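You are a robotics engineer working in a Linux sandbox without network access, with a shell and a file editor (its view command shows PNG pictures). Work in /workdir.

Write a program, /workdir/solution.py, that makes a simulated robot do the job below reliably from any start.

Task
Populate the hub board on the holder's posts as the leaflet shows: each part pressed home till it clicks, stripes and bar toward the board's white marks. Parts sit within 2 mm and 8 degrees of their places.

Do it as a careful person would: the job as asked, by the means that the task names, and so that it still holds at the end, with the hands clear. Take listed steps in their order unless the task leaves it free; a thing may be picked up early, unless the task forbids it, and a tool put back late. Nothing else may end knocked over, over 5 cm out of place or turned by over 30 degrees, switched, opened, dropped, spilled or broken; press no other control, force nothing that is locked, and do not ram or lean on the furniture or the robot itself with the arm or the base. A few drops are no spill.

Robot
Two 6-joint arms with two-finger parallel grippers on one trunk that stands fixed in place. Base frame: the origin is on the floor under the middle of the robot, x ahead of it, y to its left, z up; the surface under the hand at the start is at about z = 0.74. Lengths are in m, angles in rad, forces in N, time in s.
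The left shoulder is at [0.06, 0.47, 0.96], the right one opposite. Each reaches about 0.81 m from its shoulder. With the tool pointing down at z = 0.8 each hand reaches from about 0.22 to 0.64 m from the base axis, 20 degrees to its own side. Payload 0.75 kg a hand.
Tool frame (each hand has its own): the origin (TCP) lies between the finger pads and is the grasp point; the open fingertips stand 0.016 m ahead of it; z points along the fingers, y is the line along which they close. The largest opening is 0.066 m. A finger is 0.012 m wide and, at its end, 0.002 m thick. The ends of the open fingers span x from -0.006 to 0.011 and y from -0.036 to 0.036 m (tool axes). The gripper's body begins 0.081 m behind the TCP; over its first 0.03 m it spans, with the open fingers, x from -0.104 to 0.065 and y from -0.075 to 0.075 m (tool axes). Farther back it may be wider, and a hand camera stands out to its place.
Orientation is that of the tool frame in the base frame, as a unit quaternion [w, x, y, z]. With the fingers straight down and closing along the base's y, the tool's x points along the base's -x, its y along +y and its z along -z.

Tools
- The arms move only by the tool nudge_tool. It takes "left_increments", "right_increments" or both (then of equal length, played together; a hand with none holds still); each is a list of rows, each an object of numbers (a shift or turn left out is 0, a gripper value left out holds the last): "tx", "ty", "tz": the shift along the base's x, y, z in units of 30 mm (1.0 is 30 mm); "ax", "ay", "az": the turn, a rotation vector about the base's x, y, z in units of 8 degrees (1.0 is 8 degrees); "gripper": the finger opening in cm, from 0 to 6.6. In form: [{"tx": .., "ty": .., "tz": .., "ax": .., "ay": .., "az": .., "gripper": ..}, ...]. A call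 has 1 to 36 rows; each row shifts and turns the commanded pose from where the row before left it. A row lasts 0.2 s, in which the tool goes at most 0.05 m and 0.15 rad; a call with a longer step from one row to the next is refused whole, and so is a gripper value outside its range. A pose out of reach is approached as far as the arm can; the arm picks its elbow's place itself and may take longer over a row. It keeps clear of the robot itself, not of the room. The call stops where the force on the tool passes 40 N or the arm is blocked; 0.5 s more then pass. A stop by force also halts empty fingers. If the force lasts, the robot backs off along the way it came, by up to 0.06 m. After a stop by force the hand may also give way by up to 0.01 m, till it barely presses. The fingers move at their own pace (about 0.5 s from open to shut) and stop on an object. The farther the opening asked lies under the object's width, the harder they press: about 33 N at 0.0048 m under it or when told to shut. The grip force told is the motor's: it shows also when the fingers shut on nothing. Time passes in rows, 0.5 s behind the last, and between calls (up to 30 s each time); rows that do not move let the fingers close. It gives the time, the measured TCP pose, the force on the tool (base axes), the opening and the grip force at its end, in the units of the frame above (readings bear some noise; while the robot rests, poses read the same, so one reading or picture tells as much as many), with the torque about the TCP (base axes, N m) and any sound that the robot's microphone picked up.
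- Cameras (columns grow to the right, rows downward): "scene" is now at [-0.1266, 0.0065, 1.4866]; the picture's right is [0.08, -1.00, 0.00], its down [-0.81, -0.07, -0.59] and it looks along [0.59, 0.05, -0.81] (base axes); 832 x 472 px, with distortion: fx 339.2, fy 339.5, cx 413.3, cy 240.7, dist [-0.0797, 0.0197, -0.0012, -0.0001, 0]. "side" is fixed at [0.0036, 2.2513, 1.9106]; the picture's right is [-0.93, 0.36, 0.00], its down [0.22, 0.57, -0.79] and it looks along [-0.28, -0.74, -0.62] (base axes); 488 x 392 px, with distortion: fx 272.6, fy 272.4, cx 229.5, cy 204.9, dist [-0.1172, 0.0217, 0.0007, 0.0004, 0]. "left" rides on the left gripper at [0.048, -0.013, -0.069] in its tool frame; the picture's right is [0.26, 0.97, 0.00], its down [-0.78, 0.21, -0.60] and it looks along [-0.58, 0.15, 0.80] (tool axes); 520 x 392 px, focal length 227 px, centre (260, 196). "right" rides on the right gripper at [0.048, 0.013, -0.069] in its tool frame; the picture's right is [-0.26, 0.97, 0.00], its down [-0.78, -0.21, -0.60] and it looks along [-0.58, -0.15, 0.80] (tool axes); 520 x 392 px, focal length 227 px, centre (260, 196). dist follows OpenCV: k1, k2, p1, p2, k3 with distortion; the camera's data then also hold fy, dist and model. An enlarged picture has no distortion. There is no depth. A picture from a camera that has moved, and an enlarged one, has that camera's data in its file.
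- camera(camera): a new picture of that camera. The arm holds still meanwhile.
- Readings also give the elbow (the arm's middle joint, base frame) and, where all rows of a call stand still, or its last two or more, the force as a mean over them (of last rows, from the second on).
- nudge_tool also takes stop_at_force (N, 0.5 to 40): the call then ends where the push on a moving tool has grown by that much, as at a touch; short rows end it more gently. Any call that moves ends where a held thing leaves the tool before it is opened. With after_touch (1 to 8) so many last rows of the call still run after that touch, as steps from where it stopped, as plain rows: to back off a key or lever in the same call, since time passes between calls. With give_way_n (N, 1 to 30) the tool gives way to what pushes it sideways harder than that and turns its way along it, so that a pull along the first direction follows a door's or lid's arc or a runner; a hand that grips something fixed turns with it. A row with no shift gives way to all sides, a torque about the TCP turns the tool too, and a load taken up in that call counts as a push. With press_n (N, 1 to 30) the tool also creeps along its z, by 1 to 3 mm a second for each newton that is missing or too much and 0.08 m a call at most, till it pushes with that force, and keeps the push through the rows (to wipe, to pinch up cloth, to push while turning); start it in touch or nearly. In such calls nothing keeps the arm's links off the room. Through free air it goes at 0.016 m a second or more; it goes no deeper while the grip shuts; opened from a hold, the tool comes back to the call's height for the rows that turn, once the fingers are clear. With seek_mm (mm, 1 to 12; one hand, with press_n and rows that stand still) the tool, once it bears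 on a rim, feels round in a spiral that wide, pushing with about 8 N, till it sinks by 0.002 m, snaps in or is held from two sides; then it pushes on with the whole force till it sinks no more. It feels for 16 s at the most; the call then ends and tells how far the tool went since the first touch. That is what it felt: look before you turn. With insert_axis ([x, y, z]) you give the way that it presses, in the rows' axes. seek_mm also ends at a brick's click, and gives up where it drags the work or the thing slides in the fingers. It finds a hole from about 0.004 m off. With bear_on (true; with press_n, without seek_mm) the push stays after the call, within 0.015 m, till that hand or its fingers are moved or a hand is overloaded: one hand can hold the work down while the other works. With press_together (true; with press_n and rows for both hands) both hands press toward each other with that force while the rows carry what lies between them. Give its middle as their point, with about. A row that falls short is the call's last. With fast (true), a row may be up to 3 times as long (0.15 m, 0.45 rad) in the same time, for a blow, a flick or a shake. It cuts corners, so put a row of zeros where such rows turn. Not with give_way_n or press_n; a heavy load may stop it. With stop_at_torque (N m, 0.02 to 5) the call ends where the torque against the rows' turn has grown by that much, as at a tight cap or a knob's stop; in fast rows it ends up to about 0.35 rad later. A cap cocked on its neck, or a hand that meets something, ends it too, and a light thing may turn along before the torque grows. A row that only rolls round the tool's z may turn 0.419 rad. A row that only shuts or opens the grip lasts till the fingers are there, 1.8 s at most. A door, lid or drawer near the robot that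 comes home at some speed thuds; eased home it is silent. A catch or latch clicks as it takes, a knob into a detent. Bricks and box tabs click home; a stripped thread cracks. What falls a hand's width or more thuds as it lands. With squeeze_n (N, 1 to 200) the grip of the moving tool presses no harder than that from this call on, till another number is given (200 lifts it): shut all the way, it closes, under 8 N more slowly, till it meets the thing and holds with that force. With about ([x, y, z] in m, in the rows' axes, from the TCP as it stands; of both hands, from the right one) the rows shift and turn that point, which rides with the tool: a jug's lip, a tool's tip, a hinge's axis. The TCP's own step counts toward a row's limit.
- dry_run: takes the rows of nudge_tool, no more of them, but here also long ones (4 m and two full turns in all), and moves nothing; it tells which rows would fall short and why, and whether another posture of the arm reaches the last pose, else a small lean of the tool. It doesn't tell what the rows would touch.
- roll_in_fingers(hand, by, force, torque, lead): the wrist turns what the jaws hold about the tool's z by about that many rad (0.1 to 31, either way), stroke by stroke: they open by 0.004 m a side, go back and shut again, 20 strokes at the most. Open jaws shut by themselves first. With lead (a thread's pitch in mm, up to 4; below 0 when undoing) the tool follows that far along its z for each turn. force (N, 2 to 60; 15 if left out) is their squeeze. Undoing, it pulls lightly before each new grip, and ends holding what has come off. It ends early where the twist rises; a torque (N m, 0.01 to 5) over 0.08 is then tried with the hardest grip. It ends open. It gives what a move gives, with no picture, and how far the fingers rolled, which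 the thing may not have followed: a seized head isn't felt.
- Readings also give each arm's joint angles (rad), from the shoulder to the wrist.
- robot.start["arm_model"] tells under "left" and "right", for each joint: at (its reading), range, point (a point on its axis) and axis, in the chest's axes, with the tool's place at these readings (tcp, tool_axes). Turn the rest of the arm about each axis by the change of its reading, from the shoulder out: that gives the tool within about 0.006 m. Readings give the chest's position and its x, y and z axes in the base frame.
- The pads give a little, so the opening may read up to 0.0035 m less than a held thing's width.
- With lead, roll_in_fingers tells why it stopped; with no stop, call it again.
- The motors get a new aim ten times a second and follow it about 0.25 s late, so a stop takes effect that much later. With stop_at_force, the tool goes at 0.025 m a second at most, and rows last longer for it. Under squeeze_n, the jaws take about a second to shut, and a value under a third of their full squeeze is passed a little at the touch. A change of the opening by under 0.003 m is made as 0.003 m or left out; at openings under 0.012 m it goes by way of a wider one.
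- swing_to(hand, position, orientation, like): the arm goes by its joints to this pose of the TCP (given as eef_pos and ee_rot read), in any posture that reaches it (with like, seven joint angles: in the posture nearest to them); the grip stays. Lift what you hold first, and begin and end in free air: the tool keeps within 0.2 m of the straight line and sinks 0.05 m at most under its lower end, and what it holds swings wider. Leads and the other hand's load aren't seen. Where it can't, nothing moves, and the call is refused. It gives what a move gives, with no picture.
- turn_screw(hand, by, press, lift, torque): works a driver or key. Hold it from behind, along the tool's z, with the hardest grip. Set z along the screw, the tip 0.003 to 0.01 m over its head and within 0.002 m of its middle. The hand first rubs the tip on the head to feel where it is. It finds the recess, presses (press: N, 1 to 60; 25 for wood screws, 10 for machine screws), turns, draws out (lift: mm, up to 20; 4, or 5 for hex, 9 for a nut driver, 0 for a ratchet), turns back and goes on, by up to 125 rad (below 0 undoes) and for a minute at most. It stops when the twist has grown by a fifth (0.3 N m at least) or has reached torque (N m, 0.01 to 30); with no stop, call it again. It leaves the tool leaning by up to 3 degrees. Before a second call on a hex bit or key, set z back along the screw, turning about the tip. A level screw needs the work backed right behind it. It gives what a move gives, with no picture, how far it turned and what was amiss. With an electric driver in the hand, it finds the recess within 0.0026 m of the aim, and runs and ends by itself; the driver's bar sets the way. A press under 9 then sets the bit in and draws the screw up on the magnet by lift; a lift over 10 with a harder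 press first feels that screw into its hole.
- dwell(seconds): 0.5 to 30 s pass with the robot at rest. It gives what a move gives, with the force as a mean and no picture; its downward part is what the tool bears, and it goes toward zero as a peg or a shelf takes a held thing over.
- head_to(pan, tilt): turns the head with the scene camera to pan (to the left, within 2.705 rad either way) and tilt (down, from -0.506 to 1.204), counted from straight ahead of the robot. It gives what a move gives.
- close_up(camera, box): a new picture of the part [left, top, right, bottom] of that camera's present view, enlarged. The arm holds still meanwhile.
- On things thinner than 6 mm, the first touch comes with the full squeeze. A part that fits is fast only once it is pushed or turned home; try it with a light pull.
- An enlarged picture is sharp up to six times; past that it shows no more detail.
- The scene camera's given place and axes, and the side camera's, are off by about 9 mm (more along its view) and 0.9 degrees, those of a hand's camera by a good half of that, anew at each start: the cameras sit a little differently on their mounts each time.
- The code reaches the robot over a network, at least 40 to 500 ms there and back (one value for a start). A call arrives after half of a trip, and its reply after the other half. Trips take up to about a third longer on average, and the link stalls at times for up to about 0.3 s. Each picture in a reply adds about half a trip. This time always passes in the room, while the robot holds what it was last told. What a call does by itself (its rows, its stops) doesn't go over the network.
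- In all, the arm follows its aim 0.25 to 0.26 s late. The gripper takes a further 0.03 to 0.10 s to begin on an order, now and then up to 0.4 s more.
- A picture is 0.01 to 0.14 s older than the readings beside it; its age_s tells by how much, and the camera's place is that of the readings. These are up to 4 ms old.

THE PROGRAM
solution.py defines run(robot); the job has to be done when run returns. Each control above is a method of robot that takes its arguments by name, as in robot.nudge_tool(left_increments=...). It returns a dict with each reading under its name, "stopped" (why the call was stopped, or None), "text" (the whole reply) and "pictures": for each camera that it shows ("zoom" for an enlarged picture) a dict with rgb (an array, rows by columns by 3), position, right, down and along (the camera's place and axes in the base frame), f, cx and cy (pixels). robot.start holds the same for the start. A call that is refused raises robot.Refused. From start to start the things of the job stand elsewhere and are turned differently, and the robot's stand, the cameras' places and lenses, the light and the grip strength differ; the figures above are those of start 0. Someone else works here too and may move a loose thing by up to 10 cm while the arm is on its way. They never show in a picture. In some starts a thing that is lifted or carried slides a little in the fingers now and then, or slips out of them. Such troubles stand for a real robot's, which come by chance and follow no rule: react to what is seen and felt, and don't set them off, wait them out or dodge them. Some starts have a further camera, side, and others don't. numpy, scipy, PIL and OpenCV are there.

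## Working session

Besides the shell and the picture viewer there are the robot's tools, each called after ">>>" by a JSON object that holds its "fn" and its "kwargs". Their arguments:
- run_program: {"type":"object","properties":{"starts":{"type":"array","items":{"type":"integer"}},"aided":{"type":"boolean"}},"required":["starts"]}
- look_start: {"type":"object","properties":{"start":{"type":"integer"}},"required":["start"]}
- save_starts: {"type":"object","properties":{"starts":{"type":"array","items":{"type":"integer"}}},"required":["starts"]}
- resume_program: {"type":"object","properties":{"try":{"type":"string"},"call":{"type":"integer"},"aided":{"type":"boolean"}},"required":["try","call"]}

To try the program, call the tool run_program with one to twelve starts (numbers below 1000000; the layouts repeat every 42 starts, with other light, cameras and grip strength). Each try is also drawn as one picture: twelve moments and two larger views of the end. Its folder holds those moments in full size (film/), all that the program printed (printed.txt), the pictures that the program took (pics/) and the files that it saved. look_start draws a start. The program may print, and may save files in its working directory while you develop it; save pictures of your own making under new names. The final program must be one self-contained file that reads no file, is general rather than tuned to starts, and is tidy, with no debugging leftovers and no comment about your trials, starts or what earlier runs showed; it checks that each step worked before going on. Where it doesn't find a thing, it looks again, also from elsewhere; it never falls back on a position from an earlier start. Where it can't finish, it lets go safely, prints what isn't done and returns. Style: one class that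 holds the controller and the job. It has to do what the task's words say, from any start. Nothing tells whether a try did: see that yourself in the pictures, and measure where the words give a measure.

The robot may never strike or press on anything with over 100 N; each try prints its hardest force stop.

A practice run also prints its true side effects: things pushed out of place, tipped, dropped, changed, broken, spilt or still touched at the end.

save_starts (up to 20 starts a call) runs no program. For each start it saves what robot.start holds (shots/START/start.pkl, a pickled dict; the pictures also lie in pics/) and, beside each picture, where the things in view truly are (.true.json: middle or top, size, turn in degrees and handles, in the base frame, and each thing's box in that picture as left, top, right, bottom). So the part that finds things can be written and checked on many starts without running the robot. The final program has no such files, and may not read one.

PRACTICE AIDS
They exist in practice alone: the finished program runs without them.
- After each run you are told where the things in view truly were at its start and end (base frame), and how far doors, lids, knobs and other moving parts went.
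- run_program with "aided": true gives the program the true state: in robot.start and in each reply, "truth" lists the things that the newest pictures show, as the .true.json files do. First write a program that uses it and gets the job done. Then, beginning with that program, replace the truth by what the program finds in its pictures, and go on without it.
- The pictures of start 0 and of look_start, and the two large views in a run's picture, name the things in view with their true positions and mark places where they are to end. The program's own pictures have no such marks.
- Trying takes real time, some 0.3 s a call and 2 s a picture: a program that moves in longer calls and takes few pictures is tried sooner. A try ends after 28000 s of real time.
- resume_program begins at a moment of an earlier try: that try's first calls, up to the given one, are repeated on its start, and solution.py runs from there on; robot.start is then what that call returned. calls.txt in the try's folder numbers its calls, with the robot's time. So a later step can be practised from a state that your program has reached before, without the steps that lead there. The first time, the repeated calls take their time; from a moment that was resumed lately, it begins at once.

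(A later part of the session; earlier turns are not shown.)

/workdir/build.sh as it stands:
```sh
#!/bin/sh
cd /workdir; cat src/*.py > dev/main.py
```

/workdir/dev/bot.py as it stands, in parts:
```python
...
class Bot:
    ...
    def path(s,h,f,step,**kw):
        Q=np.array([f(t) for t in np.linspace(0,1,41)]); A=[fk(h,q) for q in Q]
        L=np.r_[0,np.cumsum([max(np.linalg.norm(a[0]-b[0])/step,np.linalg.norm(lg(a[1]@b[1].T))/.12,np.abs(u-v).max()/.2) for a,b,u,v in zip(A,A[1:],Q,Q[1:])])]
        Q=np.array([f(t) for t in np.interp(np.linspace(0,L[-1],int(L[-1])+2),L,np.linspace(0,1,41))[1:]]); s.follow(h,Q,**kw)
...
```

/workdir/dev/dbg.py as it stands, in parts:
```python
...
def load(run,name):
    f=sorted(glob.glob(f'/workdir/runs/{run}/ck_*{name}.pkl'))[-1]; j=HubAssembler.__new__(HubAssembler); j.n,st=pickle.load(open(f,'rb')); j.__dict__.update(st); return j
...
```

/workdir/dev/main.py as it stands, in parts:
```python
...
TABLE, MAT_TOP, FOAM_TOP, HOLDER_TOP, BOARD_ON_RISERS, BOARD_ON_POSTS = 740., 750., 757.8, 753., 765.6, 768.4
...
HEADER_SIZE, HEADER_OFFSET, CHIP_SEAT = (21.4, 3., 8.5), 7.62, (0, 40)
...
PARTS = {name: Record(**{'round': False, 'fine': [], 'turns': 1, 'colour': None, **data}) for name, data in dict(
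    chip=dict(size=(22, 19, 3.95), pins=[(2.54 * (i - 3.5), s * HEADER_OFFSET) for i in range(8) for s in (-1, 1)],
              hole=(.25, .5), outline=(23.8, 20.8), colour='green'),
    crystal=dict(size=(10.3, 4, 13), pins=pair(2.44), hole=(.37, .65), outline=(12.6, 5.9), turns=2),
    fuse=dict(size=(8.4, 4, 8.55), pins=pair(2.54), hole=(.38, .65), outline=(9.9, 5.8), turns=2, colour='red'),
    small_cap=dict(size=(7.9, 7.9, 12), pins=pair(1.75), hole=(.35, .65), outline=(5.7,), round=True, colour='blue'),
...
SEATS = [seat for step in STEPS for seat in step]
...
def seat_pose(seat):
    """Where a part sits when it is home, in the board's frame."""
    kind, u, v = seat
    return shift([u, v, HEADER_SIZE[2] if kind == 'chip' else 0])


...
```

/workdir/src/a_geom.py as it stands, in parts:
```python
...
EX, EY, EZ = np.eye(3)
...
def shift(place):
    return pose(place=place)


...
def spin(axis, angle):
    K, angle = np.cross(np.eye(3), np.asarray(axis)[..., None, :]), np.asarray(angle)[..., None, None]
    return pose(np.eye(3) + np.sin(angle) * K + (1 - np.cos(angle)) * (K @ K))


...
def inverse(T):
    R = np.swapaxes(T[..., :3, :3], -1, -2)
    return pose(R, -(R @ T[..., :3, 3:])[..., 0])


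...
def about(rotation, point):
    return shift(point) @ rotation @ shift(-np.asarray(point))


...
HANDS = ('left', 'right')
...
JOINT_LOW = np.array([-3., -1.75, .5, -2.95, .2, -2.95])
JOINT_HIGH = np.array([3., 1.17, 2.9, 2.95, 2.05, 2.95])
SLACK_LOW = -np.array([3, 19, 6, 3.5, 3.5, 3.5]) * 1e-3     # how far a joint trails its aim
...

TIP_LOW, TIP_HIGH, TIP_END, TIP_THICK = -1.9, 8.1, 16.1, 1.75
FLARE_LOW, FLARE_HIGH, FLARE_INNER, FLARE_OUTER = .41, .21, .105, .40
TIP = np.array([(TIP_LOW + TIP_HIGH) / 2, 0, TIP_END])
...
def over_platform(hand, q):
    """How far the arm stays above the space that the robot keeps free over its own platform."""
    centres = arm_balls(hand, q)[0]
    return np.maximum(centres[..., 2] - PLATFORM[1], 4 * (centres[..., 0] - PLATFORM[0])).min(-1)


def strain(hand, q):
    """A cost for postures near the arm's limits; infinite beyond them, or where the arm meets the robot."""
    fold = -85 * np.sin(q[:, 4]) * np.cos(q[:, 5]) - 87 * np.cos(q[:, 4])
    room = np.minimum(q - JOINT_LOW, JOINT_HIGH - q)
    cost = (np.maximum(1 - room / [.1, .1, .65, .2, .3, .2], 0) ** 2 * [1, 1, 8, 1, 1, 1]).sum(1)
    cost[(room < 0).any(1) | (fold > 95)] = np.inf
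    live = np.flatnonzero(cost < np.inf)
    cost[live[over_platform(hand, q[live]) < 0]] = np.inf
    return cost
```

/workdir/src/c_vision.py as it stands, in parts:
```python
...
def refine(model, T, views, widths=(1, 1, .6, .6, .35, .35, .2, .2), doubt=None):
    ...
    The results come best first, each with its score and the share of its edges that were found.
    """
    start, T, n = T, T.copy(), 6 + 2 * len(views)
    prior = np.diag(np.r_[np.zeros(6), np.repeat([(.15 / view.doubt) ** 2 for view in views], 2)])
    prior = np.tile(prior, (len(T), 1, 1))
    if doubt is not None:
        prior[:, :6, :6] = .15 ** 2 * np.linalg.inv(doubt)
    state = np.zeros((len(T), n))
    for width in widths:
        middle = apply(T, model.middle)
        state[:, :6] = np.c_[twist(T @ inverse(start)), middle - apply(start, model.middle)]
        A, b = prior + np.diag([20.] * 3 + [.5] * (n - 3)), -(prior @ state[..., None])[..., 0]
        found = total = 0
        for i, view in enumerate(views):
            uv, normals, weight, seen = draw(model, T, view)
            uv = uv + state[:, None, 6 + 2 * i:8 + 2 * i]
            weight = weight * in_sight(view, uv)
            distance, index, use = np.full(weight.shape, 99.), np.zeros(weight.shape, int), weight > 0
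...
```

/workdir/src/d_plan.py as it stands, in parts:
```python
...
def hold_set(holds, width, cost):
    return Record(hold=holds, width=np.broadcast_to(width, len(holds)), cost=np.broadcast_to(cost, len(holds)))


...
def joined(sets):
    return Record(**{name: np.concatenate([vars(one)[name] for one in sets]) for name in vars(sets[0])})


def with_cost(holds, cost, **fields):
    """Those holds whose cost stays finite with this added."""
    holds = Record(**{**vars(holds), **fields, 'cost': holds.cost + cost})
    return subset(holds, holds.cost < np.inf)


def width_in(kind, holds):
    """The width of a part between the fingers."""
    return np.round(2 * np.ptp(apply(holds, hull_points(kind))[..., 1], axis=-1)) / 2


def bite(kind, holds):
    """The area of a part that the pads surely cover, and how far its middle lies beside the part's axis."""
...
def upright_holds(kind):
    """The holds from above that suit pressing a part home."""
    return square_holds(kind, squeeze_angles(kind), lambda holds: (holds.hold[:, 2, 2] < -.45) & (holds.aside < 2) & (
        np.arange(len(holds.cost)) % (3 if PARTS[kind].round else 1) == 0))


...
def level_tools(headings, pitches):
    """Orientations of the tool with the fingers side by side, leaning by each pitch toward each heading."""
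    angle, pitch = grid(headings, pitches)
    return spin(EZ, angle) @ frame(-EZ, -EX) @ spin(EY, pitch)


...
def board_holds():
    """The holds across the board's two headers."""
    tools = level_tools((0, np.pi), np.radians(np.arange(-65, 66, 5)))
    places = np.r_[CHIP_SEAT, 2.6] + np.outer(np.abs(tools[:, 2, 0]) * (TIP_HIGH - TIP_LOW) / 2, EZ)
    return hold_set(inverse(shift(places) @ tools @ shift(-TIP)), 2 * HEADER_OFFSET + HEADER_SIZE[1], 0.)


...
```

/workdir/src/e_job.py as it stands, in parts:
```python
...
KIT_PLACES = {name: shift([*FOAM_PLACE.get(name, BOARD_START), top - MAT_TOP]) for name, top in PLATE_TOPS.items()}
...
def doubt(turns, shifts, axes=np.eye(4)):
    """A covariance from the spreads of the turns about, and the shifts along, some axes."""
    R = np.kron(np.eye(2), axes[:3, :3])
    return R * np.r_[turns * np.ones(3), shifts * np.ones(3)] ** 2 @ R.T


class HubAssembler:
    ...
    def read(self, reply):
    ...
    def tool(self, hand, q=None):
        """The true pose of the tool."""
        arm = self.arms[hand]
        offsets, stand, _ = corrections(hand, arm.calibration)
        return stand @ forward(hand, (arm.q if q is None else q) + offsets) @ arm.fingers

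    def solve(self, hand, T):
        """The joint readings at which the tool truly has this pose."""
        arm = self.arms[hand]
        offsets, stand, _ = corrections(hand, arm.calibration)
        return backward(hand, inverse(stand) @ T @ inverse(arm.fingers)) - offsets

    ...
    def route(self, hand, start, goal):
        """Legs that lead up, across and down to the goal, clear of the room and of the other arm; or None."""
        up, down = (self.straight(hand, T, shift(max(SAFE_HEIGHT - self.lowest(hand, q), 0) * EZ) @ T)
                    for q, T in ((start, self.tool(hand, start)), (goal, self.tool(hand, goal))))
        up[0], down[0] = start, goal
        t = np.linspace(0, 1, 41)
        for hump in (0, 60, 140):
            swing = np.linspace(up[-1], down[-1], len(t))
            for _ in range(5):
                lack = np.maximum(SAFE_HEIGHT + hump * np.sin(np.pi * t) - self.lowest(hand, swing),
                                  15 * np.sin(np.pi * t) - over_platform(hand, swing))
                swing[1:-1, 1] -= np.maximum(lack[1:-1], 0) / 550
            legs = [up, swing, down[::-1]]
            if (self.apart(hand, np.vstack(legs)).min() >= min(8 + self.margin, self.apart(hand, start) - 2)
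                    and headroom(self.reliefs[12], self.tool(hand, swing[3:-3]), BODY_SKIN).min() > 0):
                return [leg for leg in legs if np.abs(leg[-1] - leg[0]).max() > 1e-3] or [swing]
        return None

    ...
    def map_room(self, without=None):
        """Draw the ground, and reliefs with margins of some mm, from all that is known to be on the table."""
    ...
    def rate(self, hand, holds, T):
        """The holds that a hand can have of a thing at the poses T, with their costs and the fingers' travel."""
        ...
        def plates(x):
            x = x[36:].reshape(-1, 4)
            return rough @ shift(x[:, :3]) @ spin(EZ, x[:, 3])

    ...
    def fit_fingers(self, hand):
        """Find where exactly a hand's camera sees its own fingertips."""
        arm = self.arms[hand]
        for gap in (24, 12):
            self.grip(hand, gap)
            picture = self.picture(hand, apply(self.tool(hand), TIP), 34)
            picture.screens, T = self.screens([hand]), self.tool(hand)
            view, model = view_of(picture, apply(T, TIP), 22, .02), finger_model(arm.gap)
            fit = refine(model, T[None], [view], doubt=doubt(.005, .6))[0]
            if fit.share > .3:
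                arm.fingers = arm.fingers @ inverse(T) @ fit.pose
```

```bash
cd /workdir && python - <<'E'
def sub(f,a,b):
    s=open(f).read(); assert s.count(a)==1,(f,a,s.count(a)); open(f,'w').write(s.replace(a,b))
sub('src/a_geom.py',"= -1.9, 8.1,","= -1.4, 8.6,")
sub('src/a_geom.py','''    cost[live[over_platform(hand, q[live]) < 0]] = np.inf
''','''    above = over_platform(hand, q[live])
    cost[live] += np.where(above > 3, 3 * np.maximum(1 - above / 25, 0) ** 2, np.inf)
''')
sub('src/a_geom.py',"JOINT_HIGH = np.array([3., 1.17,","JOINT_HIGH = np.array([3., 1.19,")
sub('src/e_job.py',"15 * np.sin(np.pi * t) - over_platform","np.minimum(130 * np.sin(np.pi * t), 30) - over_platform")
sub('src/e_job.py',"doubt=doubt(.005, .6))[0]","doubt=doubt(.003, [.6, .6, .03], view.camera))[0]")
sub('src/c_vision.py','''    for width in widths:
        middle''','''    for width in np.multiply(widths, max(views[0].pitch / .15, 1)):
        middle''')
sub('src/d_plan.py','''    tools = level_tools((0, np.pi), np.radians(np.arange(-65, 66, 5)))
    places = np.r_[CHIP_SEAT, 2.6] + np.outer(np.abs(tools[:, 2, 0]) * (TIP_HIGH - TIP_LOW) / 2, EZ)
    return hold_set(inverse(shift(places) @ tools @ shift(-TIP)), 2 * HEADER_OFFSET + HEADER_SIZE[1], 0.)
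''','''    tools = level_tools((0, np.pi), np.radians(np.arange(-65, 66, 5)))
    places = np.r_[CHIP_SEAT, 2.6] + np.outer(np.abs(tools[:, 2, 0]) * (TIP_HIGH - TIP_LOW) / 2, EZ)
    return with_slant(hold_set(inverse(shift(places) @ tools @ shift(-TIP)), 2 * HEADER_OFFSET + HEADER_SIZE[1], 0.))
''')
sub('src/d_plan.py','''def width_in(''','''def with_slant(holds):
    """The holds, also slanted to either side by as much as the fingers toe in; that adds some reach."""
    return joined([with_cost(holds, 12 * abs(angle), hold=about(spin(EX, angle), TIP) @ holds.hold)
                   for angle in (0, -FLARE_INNER, FLARE_INNER)])


def width_in(''')
E
./build.sh; cat > tmp/t7.py <<'E'
import sys; sys.path.insert(0,'/workdir/dev')
from dbg import *
def fake(x,y):
    j=load('036_start0','cal'); j.margin=0
    for a in j.arms.values(): a.calibration=np.zeros(18); a.fingers=np.eye(4)
    m=shift([x,y,MAT_TOP])@spin(EZ,-np.pi/2); j.plates={n:m@p for n,p in KIT_PLACES.items()}; j.plates['mat']=m
    j.plates['holder']=m@shift([0,30,3]); j.plates['board']=m@shift([0,30,18.4]); return j
if __name__=='__main__':
  for k in PARTS: t=time.time(); print(k,len(upright_holds(k).cost),'%.1f'%(time.time()-t),end='; ')
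  for x,y in((491,-5),(491,45),(441,-105),(441,-5),(391,-55)):
    j=fake(x,y); print('\nKIT',x,y)
    for i,s in enumerate(SEATS):
        j.filled=tuple(SEATS[:i]); j.map_room(); out=''; t=time.time()
        for h in HANDS:
            U=upright_holds(s[0]); R=j.rate(h,U,j.plates['board']@seat_pose(s))
            if len(R.cost): b=R.cost.argmin(); out+=' %s n%4d %.1f q3 %.2f tilt %2.0f bite %2.0f|'%(h[0],len(R.cost),R.cost[b],j.solve(h,R.tool[b])[2],np.degrees(np.arccos(-R.tool[b,2,2])),bite(s[0],R.hold[b:b+1])[0][0])
            else: out+=' %s -'%h[0]+' '*32+'|'
        if (x,y)==(491,-5) or i in(0,1,2,5,11,13): print('%-22s'%str(s),out,'%.1fs'%(time.time()-t))
E
python tmp/t7.py
```

```text
chip 1120 0.4; crystal 5274 0.3; fuse 4578 0.3; small_cap 8808 0.0; coil 9504 0.0; large_cap 10608 0.0; jack 4336 0.2; host 3910 0.2; usb 4446 0.2; 
KIT 491 -5
('chip', 0, 40)         l n   5 6.4 q3 0.73 tilt 50 bite 21| r n  26 4.4 q3 0.82 tilt 50 bite 21| 0.0s
('crystal', 0, 16)      l n 473 2.3 q3 0.95 tilt 60 bite 36| r n 600 1.6 q3 1.02 tilt 60 bite 36| 0.0s
('fuse', -42, -23)      l n 778 0.7 q3 1.10 tilt 30 bite 41| r n 276 2.0 q3 0.97 tilt 50 bite 40| 0.0s
('fuse', -14, -23)      l n 580 0.9 q3 1.10 tilt 40 bite 44| r n 481 1.1 q3 1.10 tilt 50 bite 40| 0.0s
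('fuse', 14, -23)       l n 417 1.2 q3 1.06 tilt 50 bite 40| r n 618 0.8 q3 1.14 tilt 40 bite 44| 0.0s
('fuse', 42, -23)       l n  75 2.5 q3 0.92 tilt 50 bite 31| r n 806 0.7 q3 1.14 tilt 30 bite 43| 0.0s
('small_cap', -42, -4)  l n 933 0.8 q3 1.23 tilt 30 bite 32| r n 305 1.6 q3 0.99 tilt 40 bite 27| 0.1s
('small_cap', -14, -4)  l n 607 1.1 q3 1.05 tilt 30 bite 30| r n 550 1.1 q3 1.16 tilt 40 bite 27| 0.0s
('small_cap', 14, -4)   l n 431 1.4 q3 1.09 tilt 40 bite 21| r n 790 0.8 q3 1.14 tilt 30 bite 32| 0.0s
('small_cap', 42, -4)   l n 234 2.0 q3 0.99 tilt 40 bite 18| r n1092 0.8 q3 1.20 tilt 30 bite 32| 0.0s
('coil', 30, 17)        l n 176 1.7 q3 0.95 tilt 40 bite 32| r n 633 0.8 q3 1.09 tilt 30 bite 38| 0.0s
('large_cap', -30, 17)  l n 881 0.7 q3 1.06 tilt 30 bite 55| r n 377 1.2 q3 1.02 tilt 40 bite 38| 0.0s
('jack', 37, 41)        l -                                | r n 422 1.1 q3 1.05 tilt 50 bite 49| 0.0s
('host', -37, 41)       l n 202 2.6 q3 0.83 tilt 40 bite 68| r -                                | 0.0s
('usb', -42, -42)       l n 972 0.3 q3 1.19 tilt 30 bite 138| r n 475 1.0 q3 0.99 tilt 40 bite 103| 0.0s
('usb', -14, -42)       l n 956 0.5 q3 1.07 tilt 30 bite 138| r n 879 0.5 q3 1.12 tilt 40 bite 138| 0.0s
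('usb', 14, -42)        l n 760 0.7 q3 1.05 tilt 40 bite 120| r n1105 0.4 q3 1.11 tilt 30 bite 138| 0.0s
('usb', 42, -42)        l n 364 1.6 q3 0.93 tilt 40 bite 57| r n1155 0.3 q3 1.10 tilt 20 bite 120| 0.0s

KIT 491 45
('chip', 0, 40)         l n  68 2.0 q3 1.10 tilt 50 bite 25| r -                                | 0.0s
('crystal', 0, 16)      l n 954 0.9 q3 1.11 tilt 40 bite 40| r -                                | 0.0s
('fuse', -42, -23)      l n1050 0.6 q3 1.15 tilt 20 bite 43| r -                                | 0.0s
('fuse', 42, -23)       l n 564 0.9 q3 1.07 tilt 40 bite 44| r n 553 1.0 q3 1.04 tilt 40 bite 44| 0.0s
('large_cap', -30, 17)  l n1660 0.5 q3 1.23 tilt 30 bite 64| r n 101 2.7 q3 0.90 tilt 50 bite 28| 0.1s
('host', -37, 41)       l n 453 0.6 q3 1.15 tilt 40 bite 68| r -                                | 0.0s

KIT 441 -105
('chip', 0, 40)         l -                                | r n 219 1.3 q3 1.24 tilt 20 bite 16| 0.0s
('crystal', 0, 16)      l -                                | r n1849 0.4 q3 1.17 tilt 10 bite 57| 0.0s
('fuse', -42, -23)      l n 296 1.0 q3 1.13 tilt 50 bite 40| r n1247 0.4 q3 1.18 tilt 10 bite 47| 0.0s
('fuse', 42, -23)       l -                                | r n1571 0.4 q3 1.38 tilt  0 bite 55| 0.0s
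('large_cap', -30, 17)  l n 418 1.2 q3 0.99 tilt 40 bite 56| r n3157 0.4 q3 1.12 tilt 10 bite 59| 0.1s
('host', -37, 41)       l -                                | r n 652 0.4 q3 1.17 tilt 30 bite 106| 0.0s

KIT 441 -5
('chip', 0, 40)         l n  68 2.4 q3 1.00 tilt 50 bite 25| r n  78 2.1 q3 1.07 tilt 50 bite 25| 0.0s
('crystal', 0, 16)      l n 949 0.7 q3 1.11 tilt 40 bite 63| r n 994 0.7 q3 1.16 tilt 40 bite 63| 0.1s
('fuse', -42, -23)      l n1050 0.6 q3 1.20 tilt 20 bite 43| r n 539 0.8 q3 1.16 tilt 40 bite 44| 0.0s
('fuse', 42, -23)       l n 474 0.8 q3 1.11 tilt 40 bite 44| r n1138 0.5 q3 1.10 tilt 10 bite 47| 0.0s
('large_cap', -30, 17)  l n1599 0.5 q3 1.11 tilt 20 bite 61| r n 863 0.8 q3 1.08 tilt 30 bite 47| 0.1s
('host', -37, 41)       l n 453 0.5 q3 1.12 tilt 40 bite 113| r n 141 2.4 q3 0.93 tilt 50 bite 55| 0.0s

KIT 391 -55
('chip', 0, 40)         l n  42 4.1 q3 1.00 tilt 40 bite  6| r n 219 1.3 q3 1.21 tilt 20 bite 16| 0.0s
('crystal', 0, 16)      l n 810 0.7 q3 1.14 tilt 40 bite 63| r n1849 0.4 q3 1.20 tilt 10 bite 57| 0.1s
('fuse', -42, -23)      l n1050 0.6 q3 1.18 tilt 20 bite 43| r n1202 0.4 q3 1.16 tilt 10 bite 47| 0.1s
('fuse', 42, -23)       l n 156 0.9 q3 1.08 tilt 40 bite 44| r n1575 0.4 q3 1.39 tilt  0 bite 55| 0.0s
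('large_cap', -30, 17)  l n1574 0.5 q3 1.26 tilt 30 bite 64| r n3078 0.4 q3 1.15 tilt 20 bite 61| 0.1s
('host', -37, 41)       l n 453 0.5 q3 1.19 tilt 40 bite 113| r n 652 0.4 q3 1.11 tilt 30 bite 106| 0.0s
```

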